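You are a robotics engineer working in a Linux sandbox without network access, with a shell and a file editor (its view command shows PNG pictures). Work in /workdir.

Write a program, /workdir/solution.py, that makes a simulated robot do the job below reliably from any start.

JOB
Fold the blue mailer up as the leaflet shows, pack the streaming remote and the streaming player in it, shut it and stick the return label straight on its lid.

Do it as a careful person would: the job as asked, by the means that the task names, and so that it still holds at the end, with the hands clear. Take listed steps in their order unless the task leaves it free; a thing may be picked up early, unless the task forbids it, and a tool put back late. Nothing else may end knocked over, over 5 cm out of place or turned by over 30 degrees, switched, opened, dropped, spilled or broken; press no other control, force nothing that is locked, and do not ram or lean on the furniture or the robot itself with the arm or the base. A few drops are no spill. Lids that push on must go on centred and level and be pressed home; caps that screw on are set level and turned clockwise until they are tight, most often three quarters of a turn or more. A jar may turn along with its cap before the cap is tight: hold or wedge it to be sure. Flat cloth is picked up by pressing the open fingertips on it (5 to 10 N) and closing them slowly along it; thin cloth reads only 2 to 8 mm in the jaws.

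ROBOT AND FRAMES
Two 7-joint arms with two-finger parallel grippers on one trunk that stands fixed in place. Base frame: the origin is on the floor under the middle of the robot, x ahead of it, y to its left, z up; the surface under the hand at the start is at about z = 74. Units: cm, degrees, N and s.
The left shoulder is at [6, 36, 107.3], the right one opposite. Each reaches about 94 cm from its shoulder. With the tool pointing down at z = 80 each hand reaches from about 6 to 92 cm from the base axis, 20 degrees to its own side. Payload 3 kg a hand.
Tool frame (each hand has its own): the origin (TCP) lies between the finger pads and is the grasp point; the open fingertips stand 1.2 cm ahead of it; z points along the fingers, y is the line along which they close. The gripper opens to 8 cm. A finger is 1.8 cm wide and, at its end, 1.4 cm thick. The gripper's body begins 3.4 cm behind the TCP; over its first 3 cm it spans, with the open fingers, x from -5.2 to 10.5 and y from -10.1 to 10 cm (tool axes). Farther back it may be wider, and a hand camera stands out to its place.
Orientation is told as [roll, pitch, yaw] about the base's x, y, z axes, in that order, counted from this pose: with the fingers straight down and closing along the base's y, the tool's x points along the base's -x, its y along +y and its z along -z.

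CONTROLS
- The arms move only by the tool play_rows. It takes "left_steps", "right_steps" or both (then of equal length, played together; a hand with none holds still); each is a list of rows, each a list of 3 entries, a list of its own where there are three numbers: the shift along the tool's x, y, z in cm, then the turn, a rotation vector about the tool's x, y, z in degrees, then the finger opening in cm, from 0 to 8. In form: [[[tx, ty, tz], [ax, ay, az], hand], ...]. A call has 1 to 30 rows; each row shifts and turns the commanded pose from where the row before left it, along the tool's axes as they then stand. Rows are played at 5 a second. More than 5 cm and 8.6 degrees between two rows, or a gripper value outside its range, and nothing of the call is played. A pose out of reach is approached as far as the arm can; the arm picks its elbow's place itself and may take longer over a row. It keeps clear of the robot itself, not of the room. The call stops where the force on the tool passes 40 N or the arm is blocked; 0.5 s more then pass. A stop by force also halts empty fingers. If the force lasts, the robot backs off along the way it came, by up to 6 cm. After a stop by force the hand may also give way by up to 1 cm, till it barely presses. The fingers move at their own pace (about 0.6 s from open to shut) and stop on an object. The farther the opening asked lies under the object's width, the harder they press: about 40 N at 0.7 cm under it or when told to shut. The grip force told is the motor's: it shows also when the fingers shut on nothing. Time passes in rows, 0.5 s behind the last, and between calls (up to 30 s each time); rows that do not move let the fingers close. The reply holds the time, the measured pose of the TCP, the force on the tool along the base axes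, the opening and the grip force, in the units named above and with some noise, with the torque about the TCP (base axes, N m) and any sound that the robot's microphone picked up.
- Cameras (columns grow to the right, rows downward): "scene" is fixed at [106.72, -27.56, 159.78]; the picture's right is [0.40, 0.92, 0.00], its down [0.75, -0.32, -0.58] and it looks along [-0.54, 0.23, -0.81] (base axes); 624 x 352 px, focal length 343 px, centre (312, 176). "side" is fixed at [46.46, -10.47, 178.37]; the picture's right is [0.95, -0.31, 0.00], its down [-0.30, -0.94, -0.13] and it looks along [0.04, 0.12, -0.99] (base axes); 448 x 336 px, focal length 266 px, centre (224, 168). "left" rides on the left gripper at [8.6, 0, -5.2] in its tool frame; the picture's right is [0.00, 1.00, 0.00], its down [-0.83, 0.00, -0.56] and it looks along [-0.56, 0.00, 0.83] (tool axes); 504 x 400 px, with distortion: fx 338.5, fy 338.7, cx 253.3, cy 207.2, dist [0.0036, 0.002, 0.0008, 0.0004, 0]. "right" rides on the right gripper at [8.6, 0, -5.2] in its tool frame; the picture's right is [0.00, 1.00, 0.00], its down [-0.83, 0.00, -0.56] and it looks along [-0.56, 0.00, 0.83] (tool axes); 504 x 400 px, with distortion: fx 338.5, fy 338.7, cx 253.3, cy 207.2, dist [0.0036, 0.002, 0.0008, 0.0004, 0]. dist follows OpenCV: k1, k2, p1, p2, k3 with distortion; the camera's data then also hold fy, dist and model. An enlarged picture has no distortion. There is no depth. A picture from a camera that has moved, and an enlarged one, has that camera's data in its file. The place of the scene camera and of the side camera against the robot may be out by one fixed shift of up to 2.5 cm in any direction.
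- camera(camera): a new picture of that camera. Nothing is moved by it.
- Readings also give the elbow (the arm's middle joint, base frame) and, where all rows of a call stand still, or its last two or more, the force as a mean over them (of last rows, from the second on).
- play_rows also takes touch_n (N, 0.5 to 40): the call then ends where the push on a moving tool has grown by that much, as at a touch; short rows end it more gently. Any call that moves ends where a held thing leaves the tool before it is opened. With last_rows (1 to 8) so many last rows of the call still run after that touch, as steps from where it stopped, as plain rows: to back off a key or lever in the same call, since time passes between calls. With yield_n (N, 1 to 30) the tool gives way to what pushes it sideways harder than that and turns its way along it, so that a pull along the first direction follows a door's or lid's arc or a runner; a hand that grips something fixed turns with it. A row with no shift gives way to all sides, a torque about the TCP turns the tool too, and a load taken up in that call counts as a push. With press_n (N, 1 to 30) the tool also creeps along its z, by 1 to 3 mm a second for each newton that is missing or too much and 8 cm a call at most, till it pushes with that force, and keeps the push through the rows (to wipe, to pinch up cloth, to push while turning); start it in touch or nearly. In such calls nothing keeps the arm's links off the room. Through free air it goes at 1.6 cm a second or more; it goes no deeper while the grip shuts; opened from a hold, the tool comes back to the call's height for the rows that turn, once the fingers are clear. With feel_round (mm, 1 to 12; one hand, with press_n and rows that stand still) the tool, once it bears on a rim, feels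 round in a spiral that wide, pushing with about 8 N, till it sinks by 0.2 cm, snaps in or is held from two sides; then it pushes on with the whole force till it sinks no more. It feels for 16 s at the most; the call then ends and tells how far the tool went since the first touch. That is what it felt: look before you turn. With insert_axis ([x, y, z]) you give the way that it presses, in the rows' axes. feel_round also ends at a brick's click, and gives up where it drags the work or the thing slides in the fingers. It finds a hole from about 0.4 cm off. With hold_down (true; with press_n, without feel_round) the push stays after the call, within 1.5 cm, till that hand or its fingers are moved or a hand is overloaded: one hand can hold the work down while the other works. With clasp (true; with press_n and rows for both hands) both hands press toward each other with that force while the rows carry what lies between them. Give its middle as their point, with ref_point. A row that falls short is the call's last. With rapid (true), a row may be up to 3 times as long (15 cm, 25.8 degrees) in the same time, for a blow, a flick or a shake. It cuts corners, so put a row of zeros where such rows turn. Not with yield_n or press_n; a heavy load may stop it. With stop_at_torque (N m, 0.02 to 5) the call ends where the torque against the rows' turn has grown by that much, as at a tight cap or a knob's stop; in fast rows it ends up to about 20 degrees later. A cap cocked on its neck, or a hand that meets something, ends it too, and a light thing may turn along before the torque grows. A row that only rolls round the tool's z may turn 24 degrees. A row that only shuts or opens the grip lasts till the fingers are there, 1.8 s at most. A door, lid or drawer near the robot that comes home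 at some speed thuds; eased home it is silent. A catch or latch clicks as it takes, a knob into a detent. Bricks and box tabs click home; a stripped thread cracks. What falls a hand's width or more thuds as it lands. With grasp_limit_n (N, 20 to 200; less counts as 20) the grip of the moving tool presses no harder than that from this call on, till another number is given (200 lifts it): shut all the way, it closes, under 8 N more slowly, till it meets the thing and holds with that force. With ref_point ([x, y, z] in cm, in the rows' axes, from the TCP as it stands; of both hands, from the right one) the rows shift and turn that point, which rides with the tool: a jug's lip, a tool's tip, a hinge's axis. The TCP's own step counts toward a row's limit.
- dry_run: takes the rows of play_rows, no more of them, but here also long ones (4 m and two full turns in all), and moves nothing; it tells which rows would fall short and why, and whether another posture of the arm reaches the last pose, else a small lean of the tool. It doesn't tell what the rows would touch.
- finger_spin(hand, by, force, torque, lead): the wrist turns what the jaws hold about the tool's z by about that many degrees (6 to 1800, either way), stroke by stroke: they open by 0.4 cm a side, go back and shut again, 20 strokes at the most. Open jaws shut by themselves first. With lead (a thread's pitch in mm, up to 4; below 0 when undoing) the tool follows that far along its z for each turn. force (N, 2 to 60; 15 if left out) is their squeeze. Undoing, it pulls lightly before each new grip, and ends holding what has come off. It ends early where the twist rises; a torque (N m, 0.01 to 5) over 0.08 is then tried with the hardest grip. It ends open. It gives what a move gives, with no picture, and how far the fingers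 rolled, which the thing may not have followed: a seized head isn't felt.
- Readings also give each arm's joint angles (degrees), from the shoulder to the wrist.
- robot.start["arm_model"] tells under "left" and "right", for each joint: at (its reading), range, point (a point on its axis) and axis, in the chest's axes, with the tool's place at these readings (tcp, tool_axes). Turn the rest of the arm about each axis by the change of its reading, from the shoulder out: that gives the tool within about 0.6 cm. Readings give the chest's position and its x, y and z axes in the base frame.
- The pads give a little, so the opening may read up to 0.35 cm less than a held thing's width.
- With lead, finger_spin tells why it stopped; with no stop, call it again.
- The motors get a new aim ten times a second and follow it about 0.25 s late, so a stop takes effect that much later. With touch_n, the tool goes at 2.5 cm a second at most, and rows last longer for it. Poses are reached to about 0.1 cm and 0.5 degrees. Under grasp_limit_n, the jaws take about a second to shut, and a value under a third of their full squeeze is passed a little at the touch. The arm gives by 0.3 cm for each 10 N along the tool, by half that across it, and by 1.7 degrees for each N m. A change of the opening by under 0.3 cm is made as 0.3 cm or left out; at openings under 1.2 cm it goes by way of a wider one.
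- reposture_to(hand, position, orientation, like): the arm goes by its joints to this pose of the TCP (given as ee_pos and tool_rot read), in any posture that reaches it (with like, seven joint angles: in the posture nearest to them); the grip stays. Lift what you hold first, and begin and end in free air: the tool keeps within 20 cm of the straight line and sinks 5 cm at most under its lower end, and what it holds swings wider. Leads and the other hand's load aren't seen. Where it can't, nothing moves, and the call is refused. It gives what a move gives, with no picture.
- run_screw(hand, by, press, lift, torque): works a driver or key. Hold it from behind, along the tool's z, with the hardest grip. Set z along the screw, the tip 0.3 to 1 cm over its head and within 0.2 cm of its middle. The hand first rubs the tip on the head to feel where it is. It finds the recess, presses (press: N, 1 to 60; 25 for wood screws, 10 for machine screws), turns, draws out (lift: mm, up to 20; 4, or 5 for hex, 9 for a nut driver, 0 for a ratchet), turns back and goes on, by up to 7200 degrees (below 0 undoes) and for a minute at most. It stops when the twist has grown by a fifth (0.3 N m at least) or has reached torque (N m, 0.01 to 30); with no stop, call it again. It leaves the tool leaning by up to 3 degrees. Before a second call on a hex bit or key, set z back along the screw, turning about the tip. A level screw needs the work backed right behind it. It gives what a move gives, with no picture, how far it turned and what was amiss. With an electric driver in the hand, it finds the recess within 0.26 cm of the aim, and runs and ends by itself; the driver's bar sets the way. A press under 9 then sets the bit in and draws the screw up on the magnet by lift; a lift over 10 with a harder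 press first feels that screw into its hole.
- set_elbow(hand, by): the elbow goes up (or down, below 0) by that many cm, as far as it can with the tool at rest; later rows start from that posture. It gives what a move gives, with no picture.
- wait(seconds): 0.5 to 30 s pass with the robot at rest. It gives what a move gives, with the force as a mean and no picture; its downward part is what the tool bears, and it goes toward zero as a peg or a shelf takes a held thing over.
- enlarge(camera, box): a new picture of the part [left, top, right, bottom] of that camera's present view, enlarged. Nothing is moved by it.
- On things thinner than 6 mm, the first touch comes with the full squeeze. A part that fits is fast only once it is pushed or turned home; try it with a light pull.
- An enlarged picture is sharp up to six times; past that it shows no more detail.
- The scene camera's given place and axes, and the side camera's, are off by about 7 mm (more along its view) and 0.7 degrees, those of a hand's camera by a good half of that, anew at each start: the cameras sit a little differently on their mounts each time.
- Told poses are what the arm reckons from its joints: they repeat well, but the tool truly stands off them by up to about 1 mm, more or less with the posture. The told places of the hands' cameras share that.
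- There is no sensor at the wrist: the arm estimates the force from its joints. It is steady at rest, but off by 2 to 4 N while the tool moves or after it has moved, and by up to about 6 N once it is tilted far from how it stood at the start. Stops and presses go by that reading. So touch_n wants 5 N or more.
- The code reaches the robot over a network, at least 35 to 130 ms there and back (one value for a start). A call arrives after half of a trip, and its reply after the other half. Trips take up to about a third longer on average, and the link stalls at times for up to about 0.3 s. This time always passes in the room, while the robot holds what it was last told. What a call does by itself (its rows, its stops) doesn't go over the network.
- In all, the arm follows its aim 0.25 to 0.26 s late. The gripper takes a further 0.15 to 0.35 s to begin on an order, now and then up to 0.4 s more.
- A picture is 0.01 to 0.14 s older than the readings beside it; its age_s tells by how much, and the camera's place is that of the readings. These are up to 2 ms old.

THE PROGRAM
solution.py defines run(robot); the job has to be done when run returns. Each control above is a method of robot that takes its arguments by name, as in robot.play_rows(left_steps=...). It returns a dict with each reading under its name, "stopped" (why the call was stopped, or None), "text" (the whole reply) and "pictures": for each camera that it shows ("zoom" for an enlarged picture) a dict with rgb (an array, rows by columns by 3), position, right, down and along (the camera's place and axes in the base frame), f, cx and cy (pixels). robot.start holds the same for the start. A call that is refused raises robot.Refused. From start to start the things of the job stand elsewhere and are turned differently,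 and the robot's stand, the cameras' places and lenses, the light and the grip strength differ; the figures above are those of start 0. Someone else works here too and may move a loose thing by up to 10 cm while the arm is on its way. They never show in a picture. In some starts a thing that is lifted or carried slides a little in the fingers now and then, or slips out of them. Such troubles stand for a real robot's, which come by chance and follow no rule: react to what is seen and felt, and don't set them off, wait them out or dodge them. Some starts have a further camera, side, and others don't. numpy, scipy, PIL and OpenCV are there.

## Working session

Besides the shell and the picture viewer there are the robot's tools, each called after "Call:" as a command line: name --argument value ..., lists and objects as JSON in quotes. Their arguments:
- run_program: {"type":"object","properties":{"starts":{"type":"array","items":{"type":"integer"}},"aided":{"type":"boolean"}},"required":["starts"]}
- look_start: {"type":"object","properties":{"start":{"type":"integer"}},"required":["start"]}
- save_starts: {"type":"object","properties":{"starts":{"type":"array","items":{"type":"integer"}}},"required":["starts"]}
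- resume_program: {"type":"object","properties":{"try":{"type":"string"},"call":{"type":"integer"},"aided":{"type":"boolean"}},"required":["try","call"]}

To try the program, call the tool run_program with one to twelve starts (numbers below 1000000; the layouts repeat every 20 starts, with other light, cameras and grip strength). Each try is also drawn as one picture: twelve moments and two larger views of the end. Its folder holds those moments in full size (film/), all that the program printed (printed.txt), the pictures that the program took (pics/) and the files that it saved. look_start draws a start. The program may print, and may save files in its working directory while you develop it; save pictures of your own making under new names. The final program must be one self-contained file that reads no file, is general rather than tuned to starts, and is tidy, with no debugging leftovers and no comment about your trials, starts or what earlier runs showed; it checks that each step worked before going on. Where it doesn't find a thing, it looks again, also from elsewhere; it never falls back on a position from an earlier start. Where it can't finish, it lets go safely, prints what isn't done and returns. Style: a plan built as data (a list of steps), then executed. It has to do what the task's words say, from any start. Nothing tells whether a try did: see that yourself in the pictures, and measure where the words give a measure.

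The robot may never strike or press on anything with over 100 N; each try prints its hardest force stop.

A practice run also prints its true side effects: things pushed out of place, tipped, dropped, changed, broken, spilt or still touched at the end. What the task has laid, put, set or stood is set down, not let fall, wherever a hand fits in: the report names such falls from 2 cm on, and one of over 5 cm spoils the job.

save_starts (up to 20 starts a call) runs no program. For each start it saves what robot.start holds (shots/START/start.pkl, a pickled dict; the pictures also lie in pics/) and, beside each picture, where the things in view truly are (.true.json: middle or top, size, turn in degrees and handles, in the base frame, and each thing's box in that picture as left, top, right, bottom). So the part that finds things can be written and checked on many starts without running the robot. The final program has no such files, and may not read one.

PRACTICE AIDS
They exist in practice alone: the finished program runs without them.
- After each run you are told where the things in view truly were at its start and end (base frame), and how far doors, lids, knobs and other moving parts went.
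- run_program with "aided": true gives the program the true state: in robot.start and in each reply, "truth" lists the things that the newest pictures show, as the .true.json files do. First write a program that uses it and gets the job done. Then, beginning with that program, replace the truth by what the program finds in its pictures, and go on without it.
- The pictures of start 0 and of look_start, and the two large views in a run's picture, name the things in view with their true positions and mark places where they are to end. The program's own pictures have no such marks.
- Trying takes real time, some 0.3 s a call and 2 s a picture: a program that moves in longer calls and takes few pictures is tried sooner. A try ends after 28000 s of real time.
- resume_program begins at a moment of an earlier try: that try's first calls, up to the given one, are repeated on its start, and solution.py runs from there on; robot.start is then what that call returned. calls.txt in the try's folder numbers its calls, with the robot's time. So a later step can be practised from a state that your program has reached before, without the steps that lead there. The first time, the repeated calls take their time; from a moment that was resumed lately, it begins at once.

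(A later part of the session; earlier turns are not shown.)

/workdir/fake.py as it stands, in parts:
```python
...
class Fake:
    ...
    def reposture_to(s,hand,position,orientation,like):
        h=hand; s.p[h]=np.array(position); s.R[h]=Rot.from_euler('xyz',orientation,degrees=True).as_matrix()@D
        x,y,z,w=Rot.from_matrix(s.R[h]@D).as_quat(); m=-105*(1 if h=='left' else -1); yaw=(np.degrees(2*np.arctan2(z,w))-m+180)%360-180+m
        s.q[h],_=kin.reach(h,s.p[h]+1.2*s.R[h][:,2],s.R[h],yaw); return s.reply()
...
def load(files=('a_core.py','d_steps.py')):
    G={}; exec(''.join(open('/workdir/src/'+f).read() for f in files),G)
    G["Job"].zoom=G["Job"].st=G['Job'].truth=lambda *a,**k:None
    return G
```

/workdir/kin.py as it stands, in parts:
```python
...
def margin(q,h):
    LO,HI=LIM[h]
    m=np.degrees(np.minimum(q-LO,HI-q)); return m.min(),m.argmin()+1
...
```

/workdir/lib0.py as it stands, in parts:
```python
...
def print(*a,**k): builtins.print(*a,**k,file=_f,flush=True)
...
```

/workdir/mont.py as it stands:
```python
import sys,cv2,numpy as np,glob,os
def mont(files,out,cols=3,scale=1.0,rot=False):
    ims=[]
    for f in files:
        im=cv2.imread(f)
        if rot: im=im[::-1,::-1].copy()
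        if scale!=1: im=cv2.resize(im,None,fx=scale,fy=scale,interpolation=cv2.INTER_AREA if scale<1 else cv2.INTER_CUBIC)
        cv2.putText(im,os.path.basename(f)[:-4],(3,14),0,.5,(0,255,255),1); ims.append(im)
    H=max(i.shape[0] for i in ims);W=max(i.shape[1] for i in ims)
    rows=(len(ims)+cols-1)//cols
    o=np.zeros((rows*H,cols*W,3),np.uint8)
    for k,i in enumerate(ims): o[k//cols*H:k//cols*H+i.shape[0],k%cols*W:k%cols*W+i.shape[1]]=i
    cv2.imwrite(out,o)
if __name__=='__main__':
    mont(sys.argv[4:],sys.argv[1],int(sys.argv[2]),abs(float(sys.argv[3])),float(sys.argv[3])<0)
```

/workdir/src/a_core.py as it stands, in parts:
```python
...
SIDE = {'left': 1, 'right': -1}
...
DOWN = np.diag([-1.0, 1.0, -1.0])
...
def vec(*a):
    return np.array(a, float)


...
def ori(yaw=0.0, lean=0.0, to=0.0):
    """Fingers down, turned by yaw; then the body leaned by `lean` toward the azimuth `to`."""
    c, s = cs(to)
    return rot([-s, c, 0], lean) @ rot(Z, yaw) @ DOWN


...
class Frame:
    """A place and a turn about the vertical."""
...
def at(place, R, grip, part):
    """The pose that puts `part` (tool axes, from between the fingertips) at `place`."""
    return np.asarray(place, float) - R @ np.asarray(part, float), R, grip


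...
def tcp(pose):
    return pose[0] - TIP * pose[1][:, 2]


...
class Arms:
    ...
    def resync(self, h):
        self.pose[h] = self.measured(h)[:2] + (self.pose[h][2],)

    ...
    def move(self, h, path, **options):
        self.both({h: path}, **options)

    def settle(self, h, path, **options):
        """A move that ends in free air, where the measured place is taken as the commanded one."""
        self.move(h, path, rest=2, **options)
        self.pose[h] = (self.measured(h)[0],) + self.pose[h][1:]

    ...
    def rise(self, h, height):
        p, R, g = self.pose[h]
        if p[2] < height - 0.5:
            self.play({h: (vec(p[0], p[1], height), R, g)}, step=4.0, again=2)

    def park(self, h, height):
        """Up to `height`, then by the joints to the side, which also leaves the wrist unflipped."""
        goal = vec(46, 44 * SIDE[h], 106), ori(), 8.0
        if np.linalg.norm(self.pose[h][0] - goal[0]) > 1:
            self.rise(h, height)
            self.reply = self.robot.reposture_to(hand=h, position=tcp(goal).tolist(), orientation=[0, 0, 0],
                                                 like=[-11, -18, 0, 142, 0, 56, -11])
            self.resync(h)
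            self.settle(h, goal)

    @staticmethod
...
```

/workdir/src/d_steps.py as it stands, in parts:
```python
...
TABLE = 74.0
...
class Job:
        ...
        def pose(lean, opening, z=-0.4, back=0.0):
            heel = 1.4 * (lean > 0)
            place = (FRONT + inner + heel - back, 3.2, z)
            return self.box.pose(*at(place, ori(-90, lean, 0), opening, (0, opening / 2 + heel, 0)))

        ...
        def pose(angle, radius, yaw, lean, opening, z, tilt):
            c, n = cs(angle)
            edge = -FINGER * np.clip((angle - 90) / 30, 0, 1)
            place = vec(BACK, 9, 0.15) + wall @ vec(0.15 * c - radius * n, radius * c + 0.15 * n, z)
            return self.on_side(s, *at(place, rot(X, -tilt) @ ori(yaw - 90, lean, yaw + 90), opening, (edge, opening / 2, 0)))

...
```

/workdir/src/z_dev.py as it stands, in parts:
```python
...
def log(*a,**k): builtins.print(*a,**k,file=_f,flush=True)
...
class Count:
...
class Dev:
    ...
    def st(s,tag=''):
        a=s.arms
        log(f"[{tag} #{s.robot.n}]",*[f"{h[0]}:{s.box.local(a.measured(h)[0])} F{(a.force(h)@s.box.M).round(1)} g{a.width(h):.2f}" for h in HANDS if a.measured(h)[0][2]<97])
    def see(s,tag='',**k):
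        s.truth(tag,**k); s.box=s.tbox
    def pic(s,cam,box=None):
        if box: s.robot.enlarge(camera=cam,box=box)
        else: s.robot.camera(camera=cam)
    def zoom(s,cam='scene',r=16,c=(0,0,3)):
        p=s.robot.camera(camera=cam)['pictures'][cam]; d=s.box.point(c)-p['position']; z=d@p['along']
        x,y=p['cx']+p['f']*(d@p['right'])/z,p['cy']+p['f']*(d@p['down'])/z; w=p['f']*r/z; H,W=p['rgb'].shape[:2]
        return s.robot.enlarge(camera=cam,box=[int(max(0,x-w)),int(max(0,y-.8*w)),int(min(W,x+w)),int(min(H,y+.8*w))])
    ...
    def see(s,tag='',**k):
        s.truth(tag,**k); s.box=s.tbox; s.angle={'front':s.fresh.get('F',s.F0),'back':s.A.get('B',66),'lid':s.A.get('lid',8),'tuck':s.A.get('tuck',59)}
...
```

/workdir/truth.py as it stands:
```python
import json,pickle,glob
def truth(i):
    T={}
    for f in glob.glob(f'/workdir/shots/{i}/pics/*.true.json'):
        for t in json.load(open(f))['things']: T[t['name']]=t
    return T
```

View /workdir/v/a.png

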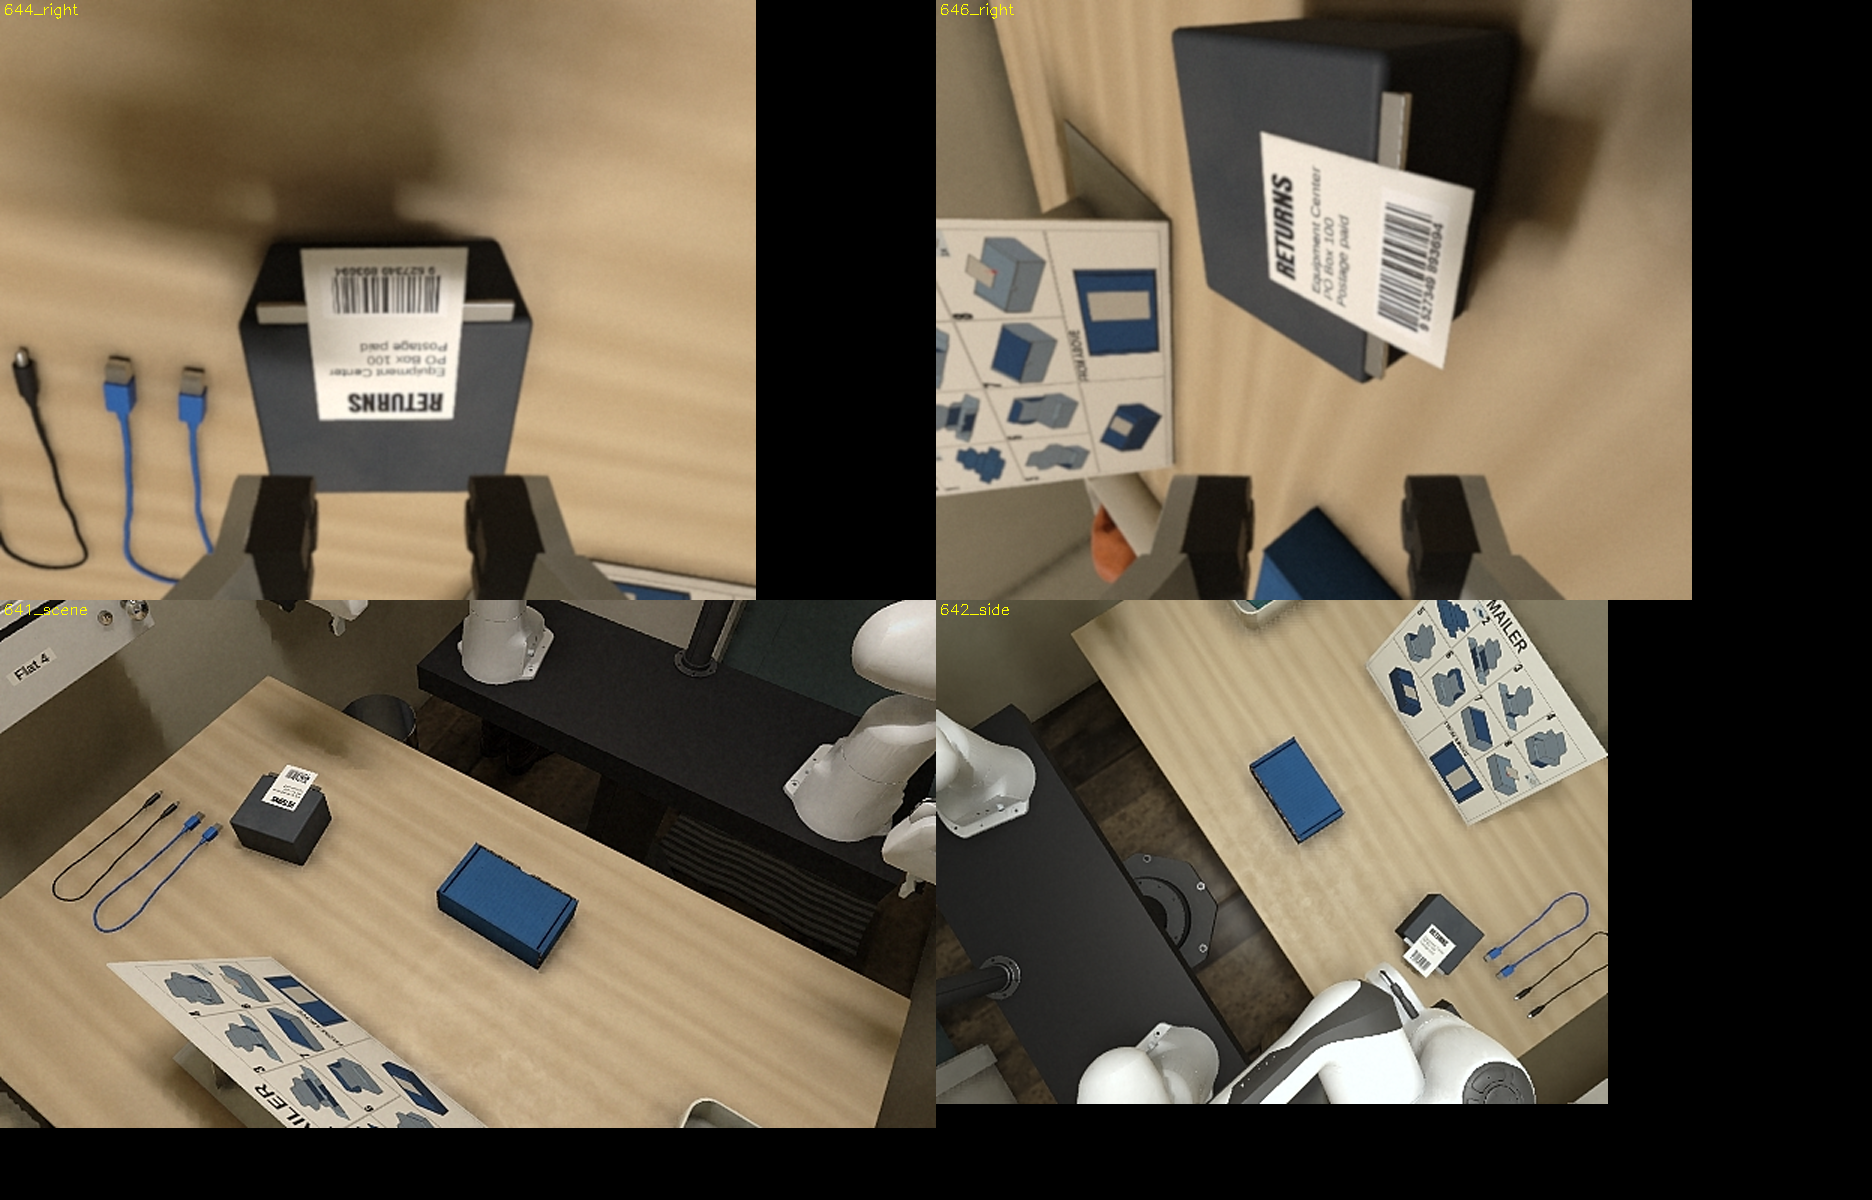

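```bash
cd /workdir && ls runs/028*/pics | head -50; ls v | head -50; python3 -c "
import json
d=json.load(open('shots/12/pics/000_scene.true.json'))
print(d.keys())
for t in d['things']: print(t)
" | cut -c1-330
```

```text
000_left.json
000_left.png
000_right.json
000_right.png
000_scene.json
000_scene.png
000_side.json
000_side.png
005_left.json
005_left.png
007_left.json
007_left.png
010_left.json
010_left.png
a.png
all0.png
all1.png
b.png
dict_keys(['time_s', 'things'])
{'name': 'blue mailer', 'centre': [55.3, -5.3, 74.1], 'size': [18.6, 10.8, 0.3], 'yaw': -87.0, 'tilt': 0, 'foot_top_z': [74.0, 74.3], 'box': [287, 168, 374, 235]}
{'name': 'streaming remote', 'centre': [47.3, 25.4, 74.8], 'size': [3.6, 13.2, 1.6], 'yaw': -68.0, 'tilt': 0, 'foot_top_z': [74.0, 75.6], 'box': [453, 210, 470, 265]}
{'name': 'blue mailer inside', 'top': [55.7, -5.3, 74.3], 'size': [14.2, 8.1], 'yaw': -87.0}
{'name': 'streaming player', 'centre': [65.1, 24.0, 74.8], 'size': [5.2, 8.8, 1.7], 'yaw': -109.0, 'tilt': 0, 'foot_top_z': [74.0, 75.7], 'box': [400, 277, 446, 321]}
{'name': 'return label', 'centre': [59.4, -44.0, 81.5], 'size': [6.0, 8.5, 0.0], 'yaw': -78.0, 'tilt': 0, 'foot_top_z': [81.4, 81.6], 'box': [175, 110, 212, 141]}
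{'name': 'blue mailer right inner wall', 'centre': [56.2, -24.1, 74.1], 'handles': [[56.4, -26.3, 74.1]], 'moves': 'turns', 'axis': [-1.0, -0.05, 0.0], 'pivot': [56.1, -21.2, 74.1], 'now': 0.0, 'shut_open': [90.0, 0.0], 'box': [247, 150, 287, 187]}
{'name': 'blue mailer right wall top', 'centre': [56.1, -20.9, 74.1], 'moves': 'turns', 'axis': [-1.0, -0.05, 0.0], 'pivot': [56.1, -20.5, 74.1], 'now': 0.0, 'shut_open': [90.0, 0.0], 'box': [265, 158, 289, 188]}
{'name': 'blue mailer right outer wall', 'centre': [55.9, -17.6, 74.1], 'moves': 'turns', 'axis': [-1.0, -0.05, 0.0], 'pivot': [55.8, -14.7, 74.1], 'now': -0.0, 'shut_open': [90.0, 0.0], 'box': [266, 158, 309, 200]}
{'name': 'blue mailer right front ear', 'centre': [47.7, -17.1, 74.1], 'handles': [[48.1, -18.9, 74.1]], 'moves': 'turns', 'axis': [-1.0, -0.05, 0.0], 'pivot': [47.3, -14.7, 74.1], 'now': -0.0, 'shut_open': [90.0, 0.0], 'box': [295, 149, 321, 168]}
{'name': 'blue mailer right back ear', 'centre': [64.1, -16.3, 74.1], 'handles': [[63.8, -18.1, 74.1]], 'moves': 'turns', 'axis': [-1.0, -0.05, 0.0], 'pivot': [64.2, -13.9, 74.1], 'now': 0.0, 'shut_open': [90.0, 0.0], 'box': [262, 193, 287, 218]}
{'name': 'label feeder', 'centre': [63.4, -43.1, 77.7], 'size': [12.0, 11.8, 7.5], 'yaw': -78.0, 'tilt': 0, 'foot_top_z': [74.0, 81.5], 'box': [153, 114, 221, 178]}
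{'name': 'blue mailer front wall', 'centre': [47.0, -5.8, 74.1], 'moves': 'turns', 'axis': [-0.05, 1.0, 0.0], 'pivot': [49.9, -5.6, 74.1], 'now': 0.0, 'shut_open': [90.0, 0.0], 'box': [310, 152, 383, 199]}
{'name': 'blue mailer right lid wing', 'centre': [72.4, -14.8, 74.1], 'handles': [[73.6, -16.8, 74.1]], 'moves': 'turns', 'axis': [-1.0, -0.05, 0.0], 'pivot': [72.1, -12.7, 74.1], 'now': 0.0, 'shut_open': [90.0, 0.0], 'box': [241, 220, 277, 254]}
{'name': 'blue mailer left inner wall', 'centre': [54.3, 13.5, 74.1], 'handles': [[54.2, 15.6, 74.1]], 'moves': 'turns', 'axis': [1.0, 0.05, 0.0], 'pivot': [54.5, 10.6, 74.1], 'now': 0.0, 'shut_open': [90.0, 0.0], 'box': [380, 213, 420, 258]}
{'name': 'blue mailer back wall', 'centre': [63.6, -4.9, 74.1], 'moves': 'turns', 'axis': [0.05, -1.0, 0.0], 'pivot': [60.7, -5.1, 74.1], 'now': -0.0, 'shut_open': [90.0, 0.0], 'box': [275, 200, 353, 255]}
{'name': 'blue mailer left wall top', 'centre': [54.5, 10.2, 74.1], 'moves': 'turns', 'axis': [1.0, 0.05, 0.0], 'pivot': [54.5, 9.9, 74.1], 'now': 0.0, 'shut_open': [90.0, 0.0], 'box': [378, 212, 398, 247]}
```

```bash
cd /workdir && python3 mont.py v/a.png 2 1.8 runs/028*/pics/005_left.png runs/028*/pics/007_left.png runs/028*/pics/010_left.png runs/072_start12/pics/646_right.png
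```

```text
(no output)
```

View /workdir/v/a.png

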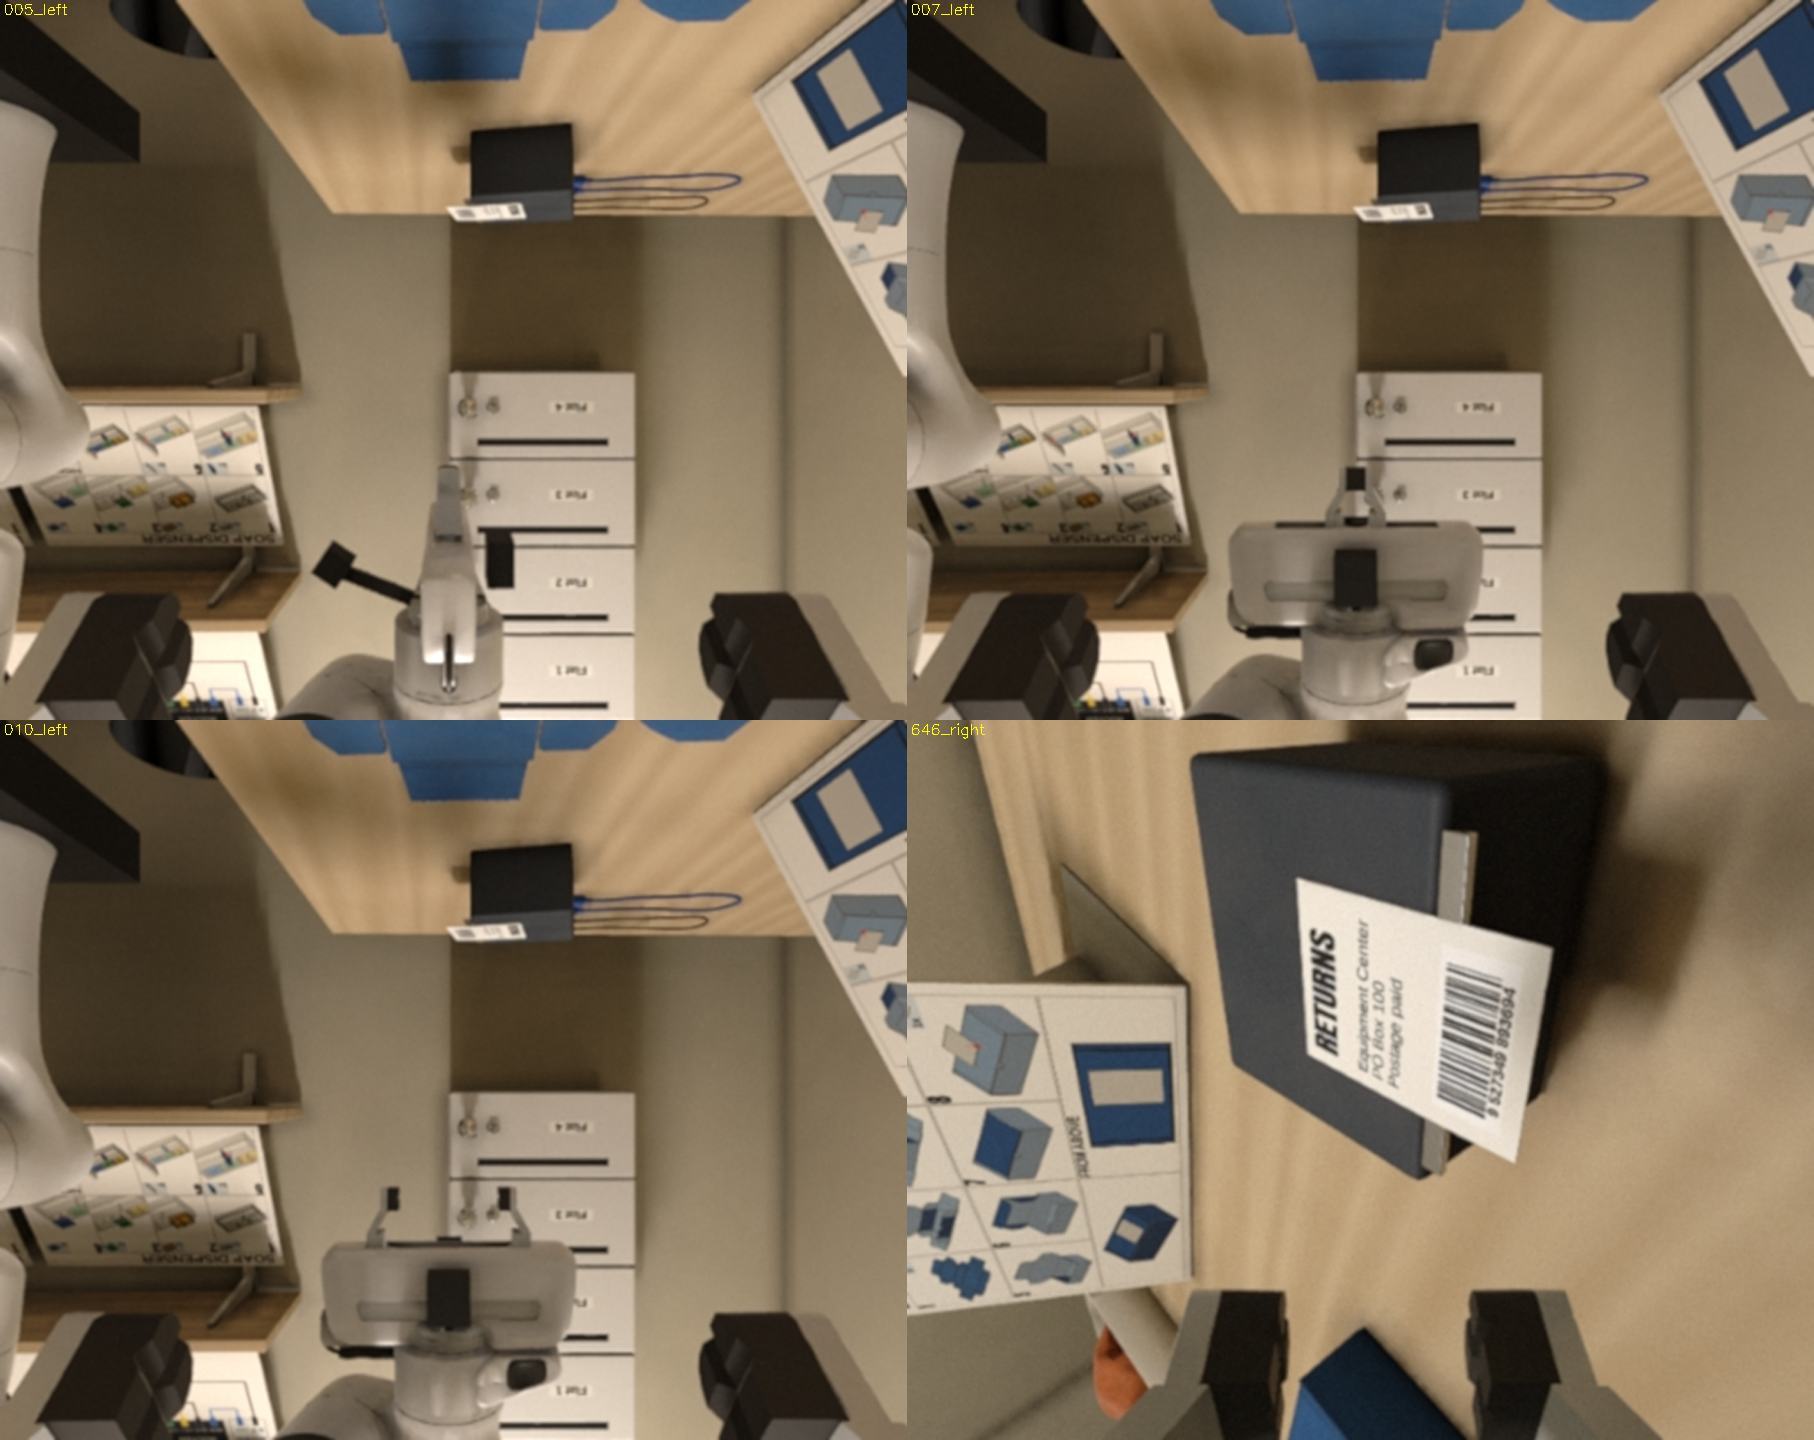

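```bash
cd /workdir && cat fake.py | head -80; cat > k4.py <<'E'
import numpy as np, kin, sys
from fake import load
from truth import truth
from scipy.spatial.transform import Rotation as Rot
from scipy.optimize import least_squares
from multiprocessing import Pool
globals().update(load())
def near(h,p,R,like):
    LO,HI=kin.LIM[h]; like=np.radians(like)
    def res(q):
        F=kin.fk(h,q)[-1]
        return np.r_[F[:3,3]-p,20*Rot.from_matrix(R@F[:3,:3].T).as_rotvec(),.05*(q-like)]
    r=least_squares(res,like,bounds=(LO,HI),max_nfev=60)
    return r.x,np.abs(r.fun[:6]).max()
def one(i):
    T=truth(i); t=T['return label']; L=Frame(t['centre'],t['yaw']+90); az=np.degrees(np.arctan2(L.o[1]+36,L.o[0]-24)); s=f"{i} {t['centre'][:2]} {L.yaw:.0f} rel {L.yaw-az:.0f}"
    h='right'
    for yaw,like in ((90,(0,15,0,-145,-140,150,100)),(-90,(0,15,0,-145,140,150,-10))):
        p,R,_=L.pose(vec(-2.8,0,0),ori(yaw,float(sys.argv[1]),180),0)
        q,e=near(h,p,R,like); s+=f"\n    yaw{yaw} e{e:.1f} m{kin.margin(q,h)[0]:.0f} own{kin.own(h,q):.0f} {np.degrees(q).round().astype(int)} elbow {kin.fk(h,q)[3][:3,3].round().astype(int)}"
    return s
if __name__=='__main__': print(*Pool(2).map(one,range(20)),sep='\n')
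E
python3 k4.py 45
```

```text
"plays rows through the offline arm model; reports reach, joint margins, arm gap, table clearance"
import numpy as np, kin
from scipy.spatial.transform import Rotation as Rot
D=np.diag([-1.,1,-1])
class Fake:
    Refused=RuntimeError
    def __init__(s,verbose=True):
        s.q={};s.p={};s.R={};s.g={}; s.tag=''; s.stats={}; s.verbose=verbose
        for h,y in (('left',44),('right',-44)):
            s.q[h],_=kin.reach(h,np.array([46,y,104.]),D,0); s.p[h]=np.array([46,y,105.2]); s.R[h]=D; s.g[h]=8.
        s.start=s.reply()
    def reply(s):
        r={'stopped':None,'text':'','t':0}
        for h in s.q:
            r[h+'_ee_pos']=s.p[h].copy(); r[h+'_tool_rot']=Rot.from_matrix(s.R[h]@D).as_euler('xyz',degrees=True); r[h+'_gripper_width']=s.g[h]; r[h+'_contact_force']=np.zeros(3); r[h+'_joint angles']=np.degrees(s.q[h])
        return r
    def play_rows(s,**kw):
        H=[h for h in s.q if h+'_steps' in kw]
        for k in range(len(kw[H[0]+'_steps'])):
            st=s.stats.setdefault(s.tag,dict(gap=(99,''),err=0,margin=(99,''),own=99,low=(99,'')))
            for h in H:
                t,a,g=kw[h+'_steps'][k]; assert np.linalg.norm(t)<=5 and np.linalg.norm(a)<=8.6 and 0<=g<=8,(t,a,g)
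                s.p[h]=s.p[h]+s.R[h]@t; s.R[h]=s.R[h]@Rot.from_rotvec(a,degrees=True).as_matrix(); s.g[h]=g
                s.q[h],e=kin.ik(h,s.p[h]+1.2*s.R[h][:,2],s.R[h],s.q[h],4)
                F=kin.fk(h,s.q[h])[-1]; e=np.linalg.norm(F[:3,3]-s.p[h]-1.2*s.R[h][:,2])+np.degrees(Rot.from_matrix(F[:3,:3].T@s.R[h]).magnitude())/5
                m=kin.margin(s.q[h],h); st['err']=max(st['err'],e); st['margin']=min(st['margin'],(m[0],h[0]+str(m[1]))); st['own']=min(st['own'],kin.own(h,s.q[h]))
                z=kin.caps(h,s.q[h])[3:,:,2].min(1)-kin.RAD[3:]-74; st['low']=min(st['low'],(z.min(),kin.NAMES[3+z.argmin()]))
            st['gap']=min(st['gap'],kin.gap(s.q['left'],s.q['right']))
        return s.reply()
    def reposture_to(s,hand,position,orientation,like):
        h=hand; s.p[h]=np.array(position); s.R[h]=Rot.from_euler('xyz',orientation,degrees=True).as_matrix()@D
        x,y,z,w=Rot.from_matrix(s.R[h]@D).as_quat(); m=-105*(1 if h=='left' else -1); yaw=(np.degrees(2*np.arctan2(z,w))-m+180)%360-180+m
        s.q[h],_=kin.reach(h,s.p[h]+1.2*s.R[h][:,2],s.R[h],yaw); return s.reply()
    def wait(s,**k): return s.reply()
    def report(s,only_bad=False):
        for t,a in s.stats.items():
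            bad=a['gap'][0]<4.5 or a['err']>.3 or a['margin'][0]<4 or a['own']<3
            if bad or not only_bad: print(f"{'!!' if bad else '  '}{t:16s} gap{a['gap'][0]:5.1f} {a['gap'][1]:12s} err{a['err']:4.1f} margin{a['margin'][0]:4.0f} {a['margin'][1]} own{a['own']:4.0f} low{a['low'][0]:5.1f} {a['low'][1]}")
        s.stats={}
def load(files=('a_core.py','d_steps.py')):
    G={}; exec(''.join(open('/workdir/src/'+f).read() for f in files),G)
    G["Job"].zoom=G["Job"].st=G['Job'].truth=lambda *a,**k:None
    return G
0 [64.3, -33.9] 5 rel 2
    yaw90 e0.0 m0 own23 [ -43   32   39 -128 -164  162   97] elbow [ 26 -47 131]
    yaw-90 e0.0 m0 own25 [  23   25  -19 -128  164  162  -23] elbow [ 26 -30 133]
1 [51.5, -31.8] 26 rel 17
    yaw90 e0.0 m0 own11 [ -88   53   65 -146 -164  164   49] elbow [ 14 -63 124]
    yaw-90 e0.0 m21 own16 [   3   10   -1 -152  143  151  -30] elbow [ 20 -36 137]
2 [50.6, -45.5] -4 rel 16
    yaw90 e0.0 m0 own9 [-102   45   68 -152 -164  152   68] elbow [  8 -62 127]
    yaw-90 e0.0 m0 own13 [   2   10  -14 -152  164  152  -35] elbow [ 20 -38 137]
3 [56.8, -30.2] 23 rel 13
    yaw90 e0.0 m0 own16 [ -74   48   62 -139 -164  163   61] elbow [ 20 -59 126]
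    yaw-90 e0.0 m16 own20 [   7   16   -2 -142  148  155  -28] elbow [ 22 -34 135]
4 [61.4, -36.8] -26 rel -25
    yaw90 e0.0 m34 own25 [  -1   20    2 -135 -130  154  107] elbow [ 25 -36 134]
    yaw-90 e0.0 m0 own22 [  71   51  -56 -126  164  175   34] elbow [ 21 -12 123]
5 [60.6, -35.7] 35 rel 35
    yaw90 e0.0 m0 own24 [ -72   54   55 -121 -164  184   46] elbow [ 21 -61 122]
    yaw-90 e0.0 m38 own28 [  -2   20   -3 -136  115  149  -14] elbow [ 25 -37 134]
6 [65.6, -50.1] 15 rel 34
    yaw90 e0.0 m0 own29 [ -73   53   50 -111 -164  183   57] elbow [ 20 -61 122]
    yaw-90 e0.0 m45 own32 [  -7   27   -8 -125  119  153   -6] elbow [ 27 -40 132]
7 [64.5, -38.7] 16 rel 20
    yaw90 e0.0 m0 own24 [ -67   48   53 -123 -164  171   66] elbow [ 22 -58 125]
    yaw-90 e0.0 m26 own28 [   2   24   -5 -129  138  158  -17] elbow [ 26 -36 133]
8 [63.4, -43.9] -3 rel 8
    yaw90 e0.0 m0 own22 [ -59   34   44 -128 -164  162   92] elbow [ 23 -52 130]
    yaw-90 e0.0 m2 own25 [   8   24  -14 -129  162  162  -25] elbow [ 26 -35 133]
9 [52.6, -38.7] -22 rel -17
    yaw90 e0.0 m18 own16 [  -3   11    2 -150 -146  152  120] elbow [ 20 -36 137]
    yaw-90 e0.0 m0 own12 [  88   52  -65 -146  164  163   38] elbow [ 15  -9 124]
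10 [46.1, -36.0] -15 rel -15
    yaw90 e0.0 m10 own9 [   0    4    3 -161 -154  148  126] elbow [ 16 -35 138]
    yaw-90 e0.0 m0 own5 [ 107   57  -67 -159  164  155   47] elbow [  5  -7 122]
11 [51.8, -43.6] 31 rel 46
    yaw90 e0.0 m0 own18 [ -94   54   58 -133 -164  185   34] elbow [ 11 -65 122]
    yaw-90 e0.0 m25 own21 [  -9   12   -9 -149  112  143  -19] elbow [ 20 -40 136]
12 [59.4, -44.0] 12 rel 25
    yaw90 e0.0 m0 own20 [ -83   49   58 -131 -164  169   59] elbow [ 16 -62 125]
    yaw-90 e0.0 m26 own23 [  -3   19   -7 -138  138  154  -20] elbow [ 24 -38 135]
13 [51.1, -34.2] -15 rel -19
    yaw90 e0.0 m15 own14 [   0   10    5 -153 -149  151  121] elbow [ 19 -35 137]
    yaw-90 e0.0 m0 own10 [  97   52  -66 -149  164  160   39] elbow [ 10  -8 124]
14 [61.5, -31.0] 16 rel 8
    yaw90 e0.0 m0 own20 [ -61   41   55 -132 -164  163   76] elbow [ 24 -54 128]
    yaw-90 e0.0 m9 own24 [  11   21   -5 -133  155  159  -27] elbow [ 25 -33 134]
15 [57.3, -29.0] -15 rel -27
    yaw90 e0.0 m28 own22 [   3   17    7 -142 -136  152  111] elbow [ 23 -34 135]
    yaw-90 e0.0 m0 own18 [  88   51  -60 -134  164  170   36] elbow [ 14  -9 124]
16 [44.9, -43.5] 2 rel 22
    yaw90 e0.0 m0 own4 [-120   57   67 -161 -164  153   44] elbow [ -1 -64 122]
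    yaw-90 e0.0 m6 own8 [  -6    3   -8 -162  158  148  -37] elbow [ 16 -38 138]
17 [42.5, -34.2] -17 rel -23
    yaw90 e0.0 m7 own7 [   4    0    5 -167 -146  146  125] elbow [ 14 -35 139]
    yaw-90 e0.0 m0 own3 [ 118   59  -64 -162  164  160   60] elbow [ -1  -7 120]
18 [62.1, -34.3] -10 rel -13
    yaw90 e0.0 m12 own24 [  -6   21    7 -133 -152  159  115] elbow [ 25 -37 134]
    yaw-90 e0.0 m0 own21 [  68   42  -54 -131  164  164   15] elbow [ 22 -16 127]
19 [65.1, -36.7] -25 rel -24
    yaw90 e0.0 m36 own28 [  -1   24    2 -129 -128  156  103] elbow [ 27 -36 133]
    yaw-90 e0.0 m0 own26 [  64   51  -53 -118  164  177   30] elbow [ 24 -14 123]
```

```bash
cd /workdir && cat rect.py; cat runs/072_start12/pics/644_right.json
```

```text
import cv2,pickle,numpy as np
def rectify(c,x0=20,x1=100,y0=-65,y1=55,S=3,z=74):
    U,V=np.meshgrid(np.arange(x1,x0,-1/S),np.arange(y1,y0,-1/S),indexing='ij')
    P=np.stack([U,V,U*0+z],-1)
    d=P-c['position']; zz=d@c['along']; x=c['cx']+c['f']*(d@c['right'])/zz-.5; y=c['cy']+c['f']*(d@c['down'])/zz-.5
    return cv2.remap(c['rgb'],x.astype('f4'),y.astype('f4'),cv2.INTER_LINEAR)
if __name__=='__main__':
    ims=[]
    for i in range(20):
        d=pickle.load(open(f'shots/{i}/start.pkl','rb'))
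        im=rectify(d['pictures']['scene'])
        for x in (30,40): cv2.line(im,(0,(100-x)*3),(360,(100-x)*3),(255,0,0),1)
        cv2.putText(im,str(i),(5,20),0,.7,(255,255,0),2); ims.append(im)
    cv2.imwrite('v/a.png',np.vstack([np.hstack(ims[k*4:k*4+4]) for k in range(5)])[...,::-1])
{"position": [47.12, -46.58, 97.89], "right": [-0.203, 0.9792, -0.0002], "down": [0.8097, 0.1679, 0.5624], "along": [0.5506, 0.114, -0.8269], "f": 338.5, "cx": 253.3, "cy": 207.2, "fy": 338.7, "dist": [0.0036, 0.002, 0.0008, 0.0004, 0], "model": "radial", "age_s": 0.066}
```

```bash
cd /workdir && cat > v2.py <<'E'
import cv2,json,numpy as np,sys
def load(f):
    c={k:(np.array(v) if isinstance(v,list) else v) for k,v in json.load(open(f+'.json')).items()}
    c['rgb']=cv2.imread(f+'.png')[...,::-1].copy(); return c
def plan(c,o,yaw,R=8,S=50):
    U,V=np.meshgrid(np.arange(R,-R,-1/S),np.arange(R,-R,-1/S),indexing='ij'); cs,sn=np.cos(np.radians(yaw)),np.sin(np.radians(yaw))
    P=np.stack([o[0]+cs*U-sn*V,o[1]+sn*U+cs*V,U*0+o[2]],-1)
    d=P-c['position']; zz=d@c['along']; x=c['cx']+c['f']*(d@c['right'])/zz-.5; y=c['cy']+c['f']*(d@c['down'])/zz-.5
    im=cv2.remap(c['rgb'],x.astype('f4'),y.astype('f4'),cv2.INTER_CUBIC)
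    for k in range(-R,R+1):
        p=int((R-k)*S); cv2.line(im,(0,p),(2*R*S,p),(255,0,0) if k==0 else (0,160,0),1); cv2.line(im,(p,0),(p,2*R*S),(255,0,0) if k==0 else (0,160,0),1)
    return im
if __name__=='__main__':
    cv2.imwrite('v/a.png',np.hstack([plan(load('runs/072_start12/pics/'+n),(59.4,-44,81.5),12,7,45) for n in('644_right','646_right')])[...,::-1])
E
python3 v2.py
```

```text
(no output)
```

View /workdir/v/a.png

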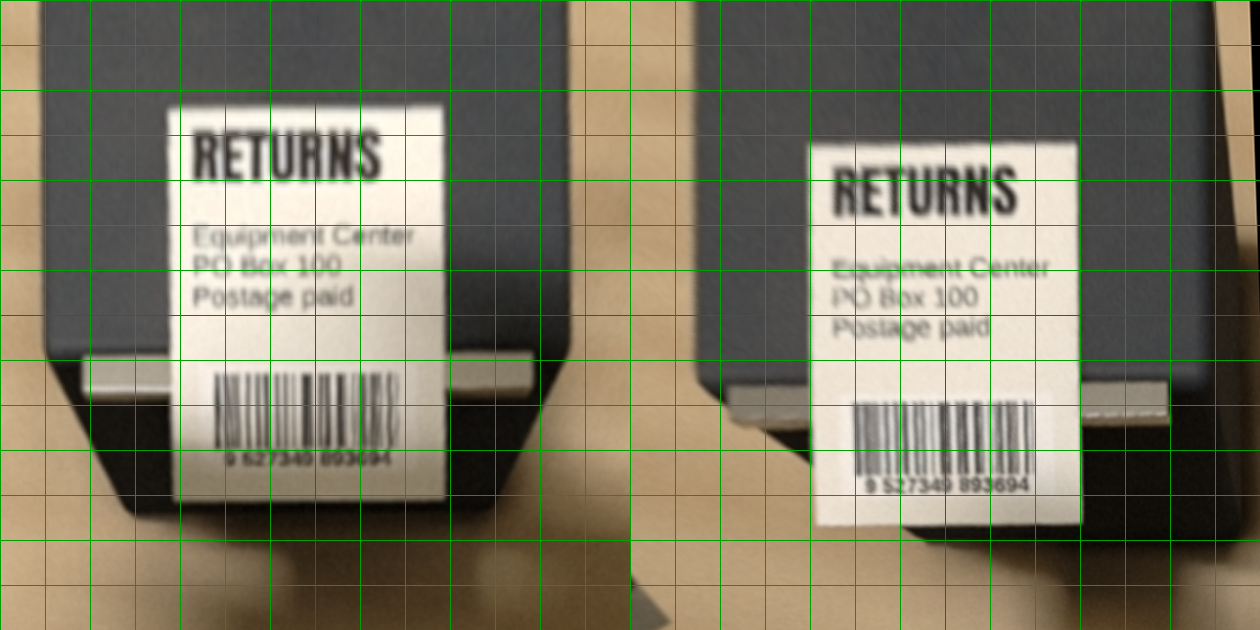

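```bash
cd /workdir && python3 - <<'E'
s=open('src/a_core.py').read()
s=s.replace('''    def park(self, h, height):
        """Up to `height`, then by the joints to the side, which also leaves the wrist unflipped."""
        goal = vec(46, 44 * SIDE[h], 106), ori(), 8.0
        if np.linalg.norm(self.pose[h][0] - goal[0]) > 1:
            self.rise(h, height)
            self.reply = self.robot.reposture_to(hand=h, position=tcp(goal).tolist(), orientation=[0, 0, 0],
                                                 like=[-11, -18, 0, 142, 0, 56, -11])
            self.resync(h)
            self.settle(h, goal)
''','''    def swing(self, h, goal, like):
        """Go by the joints, into the posture nearest to `like`."""
        angles = Rotation.from_matrix(goal[1] @ DOWN).as_euler('xyz', degrees=True)
        self.reply = self.robot.reposture_to(hand=h, position=tcp(goal).tolist(), orientation=angles.tolist(), like=list(like))
        self.resync(h)
        self.settle(h, goal)

    def park(self, h, height):
        """Up to `height`, then by the joints to the side, which also leaves the wrist unflipped."""
        goal = vec(46, 44 * SIDE[h], 106), ori(), 8.0
        if np.linalg.norm(self.pose[h][0] - goal[0]) > 1:
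            self.rise(h, height)
            self.swing(h, goal, (-11, -18, 0, 142, 0, 56, -11))
''')
open('src/a_core.py','w').write(s)
s=open('src/d_steps.py').read()
s+='''
    # ------------------------------------------------------------ label

    def take_label(self, label):
        """Lift the label's free end with one pad, pinch it and peel it off the feeder."""
        arms, h = self.arms, 'right'
        s = self.flip = 1 if label.yaw > np.degrees(np.arctan2(label.o[1] + 36, label.o[0] - 24)) else -1

        def pose(x, z, opening):
            return label.pose(*at((x, 0, z), ori(-90 * s, 45, 180), opening, (0, -s * opening / 2, 0)))

        arms.swing(h, pose(-5.5, 6, 4), (0, 15, 0, 145, 140 * s, 30, -55 * s)); self.st('swung')
        arms.move(h, [pose(-5.5, -1.7, 4), pose(-2.7, -1.7, 4)], step=0.8, rest=1); self.st('under'); self.pic('right')
        arms.move(h, [pose(-2.7, -0.4, 2.6), pose(-2.5, 0.65, 1.2)], step=0.3, rest=2); self.st('lifted'); self.pic('right')
        arms.move(h, pose(-2.5, 0.65, 0), step=0.2, rest=3); self.st('pinched'); self.pic('right')
        arms.move(h, pose(-0.7, 5, 0), step=0.3, rest=1); self.st('peeled'); self.pic('right')
        arms.move(h, pose(-1.5, 9, 0), step=0.6, rest=1); self.st('up'); self.pic('right')
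'''
open('src/d_steps.py','w').write(s)
E
cat > src/y_run.py <<'E'


def run(robot):
    robot=Count(robot); robot.joints=True
    J=type('J',(Job,Dev),{})(robot); arms=J.arms
    J.see('start'); J.edge=36; J.clear=TABLE+20
    L=Frame((59.4,-44.0,81.5),12); B=J.box; J.box=L
    J.take_label(L)
    J.truth(); log(J.T['return label']); J.zoom(c=(0,0,4),r=12)
E
./mk
```

```text
(no output)
```

Call:
resume_program --try "071_start12" --call 565 --aided true

```text
start 12: the program crashed; ended at 900 s after 2 calls; force stops 0; side effects: none; picture: runs/073_start12/film.png
truly, at the start (base frame, cm): blue mailer middle [55.3, -5.3, 74.1], turned -87.0 degrees; streaming remote middle [47.3, 25.4, 74.8], turned -68.0 degrees; blue mailer inside top [55.7, -5.3, 74.3], turned -87.0 degrees; streaming player middle [65.1, 24.0, 74.8], turned -109.0 degrees; return label middle [59.4, -44.0, 81.5], turned -78.0 degrees; blue mailer right inner wall middle [56.2, -24.1, 74.1], turned to 0.0 degrees (shut 90.0, open 0.0); blue mailer right wall top middle [56.1, -20.9, 74.1], turned to 0.0 degrees (shut 90.0, open 0.0); blue mailer right outer wall middle [55.9, -17.6, 74.1], turned to -0.0 degrees (shut 90.0, open 0.0); blue mailer right front ear middle [47.7, -17.1, 74.1], turned to -0.0 degrees (shut 90.0, open 0.0); blue mailer right back ear middle [64.1, -16.3, 74.1], turned to 0.0 degrees (shut 90.0, open 0.0); label feeder middle [63.4, -43.1, 77.7], turned -78.0 degrees; blue mailer front wall middle [47.0, -5.8, 74.1], turned to 0.0 degrees (shut 90.0, open 0.0); blue mailer right lid wing middle [72.4, -14.8, 74.1], turned to 0.0 degrees (shut 90.0, open 0.0); blue mailer left inner wall middle [54.3, 13.5, 74.1], turned to 0.0 degrees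 (shut 90.0, open 0.0); blue mailer back wall middle [63.6, -4.9, 74.1], turned to -0.0 degrees (shut 90.0, open 0.0); blue mailer left wall top middle [54.5, 10.2, 74.1], turned to 0.0 degrees (shut 90.0, open 0.0)
truly, at the end (base frame, cm): return label middle [59.4, -44.0, 81.5], turned -78.0 degrees; label feeder middle [63.4, -43.1, 77.7], turned -78.0 degrees; bottom letter boxes door middle [69.7, -70.6, 107.0], turned to 0.0 degrees (shut 0.0, open 105.0); network plug middle [71.6, -53.8, 74.6], turned 90.0 degrees; teal t-shirt middle [78.0, 43.3, 78.1], its own corners (two of the hem, then the upper outer ends) [[84.4, 43.3, 74.6], [78.3, 43.1, 74.6], [74.5, 52.7, 74.6], [83.0, 35.2, 74.6]], the middle of its top edge [70.4, 46.2, 75.1], 18% lying open; blue mailer right wall top middle [56.4, -11.8, 80.1], turned to 85.6 degrees (shut 90.0, open 0.0); network plug middle [71.6, -58.2, 74.6], turned 90.0 degrees
truly, parts that move: blue mailer right inner wall turns from 90 (shut) to 0 (open) degrees: 0 at the start, 0 to 0 on the way, 0 at the end; blue mailer right wall top turns from 90 (shut) to 0 (open) degrees: 0 at the start, 0 to 85.6 on the way, 85.6 at the end; blue mailer right outer wall turns from 90 (shut) to 0 (open) degrees: -0 at the start, -0 to -0 on the way, -0 at the end; blue mailer right front ear turns from 90 (shut) to 0 (open) degrees: -0 at the start, -0 to -0 on the way, -0 at the end; blue mailer right back ear turns from 90 (shut) to 0 (open) degrees: 0 at the start, 0 to 0 on the way, 0 at the end; blue mailer front wall turns from 90 (shut) to 0 (open) degrees: 0 at the start, 0 to 0 on the way, 0 at the end; blue mailer right lid wing turns from 90 (shut) to 0 (open) degrees: 0 at the start, 0 to 0 on the way, 0 at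 the end; blue mailer left inner wall turns from 90 (shut) to 0 (open) degrees: 0 at the start, 0 to 0 on the way, 0 at the end
Traceback (most recent call last):
  File "solution.py", line 757, in run
    J.see('start'); J.edge=36; J.clear=TABLE+20
    ~~~~~^^^^^^^^^
  File "solution.py", line 747, in see
    s.truth(tag,**k); s.box=s.tbox; s.angle={'front':s.fresh.get('F',s.F0),'back':s.A.get('B',66),'lid':s.A.get('lid',8),'tuck':s.A.get('tuck',59)}
    ~~~~~~~^^^^^^^^^
  File "solution.py", line 718, in truth
    m=s.T['blue mailer']
      ~~~^^^^^^^^^^^^^^^
KeyError: 'blue mailer'
```

```bash
cd /workdir && cat > src/y_run.py <<'E'


def run(robot):
    robot=Count(robot); robot.joints=True
    J=type('J',(Job,Dev),{})(robot); arms=J.arms
    J.edge=36; J.clear=TABLE+20
    L=Frame((59.4,-44.0,81.5),12); B=Frame((56.6,-2.7,74),-1); J.box=L
    J.take_label(L)
    r=J.zoom(c=(0,0,4),r=12); log(r['truth'])
E
./mk
```

```text
(no output)
```

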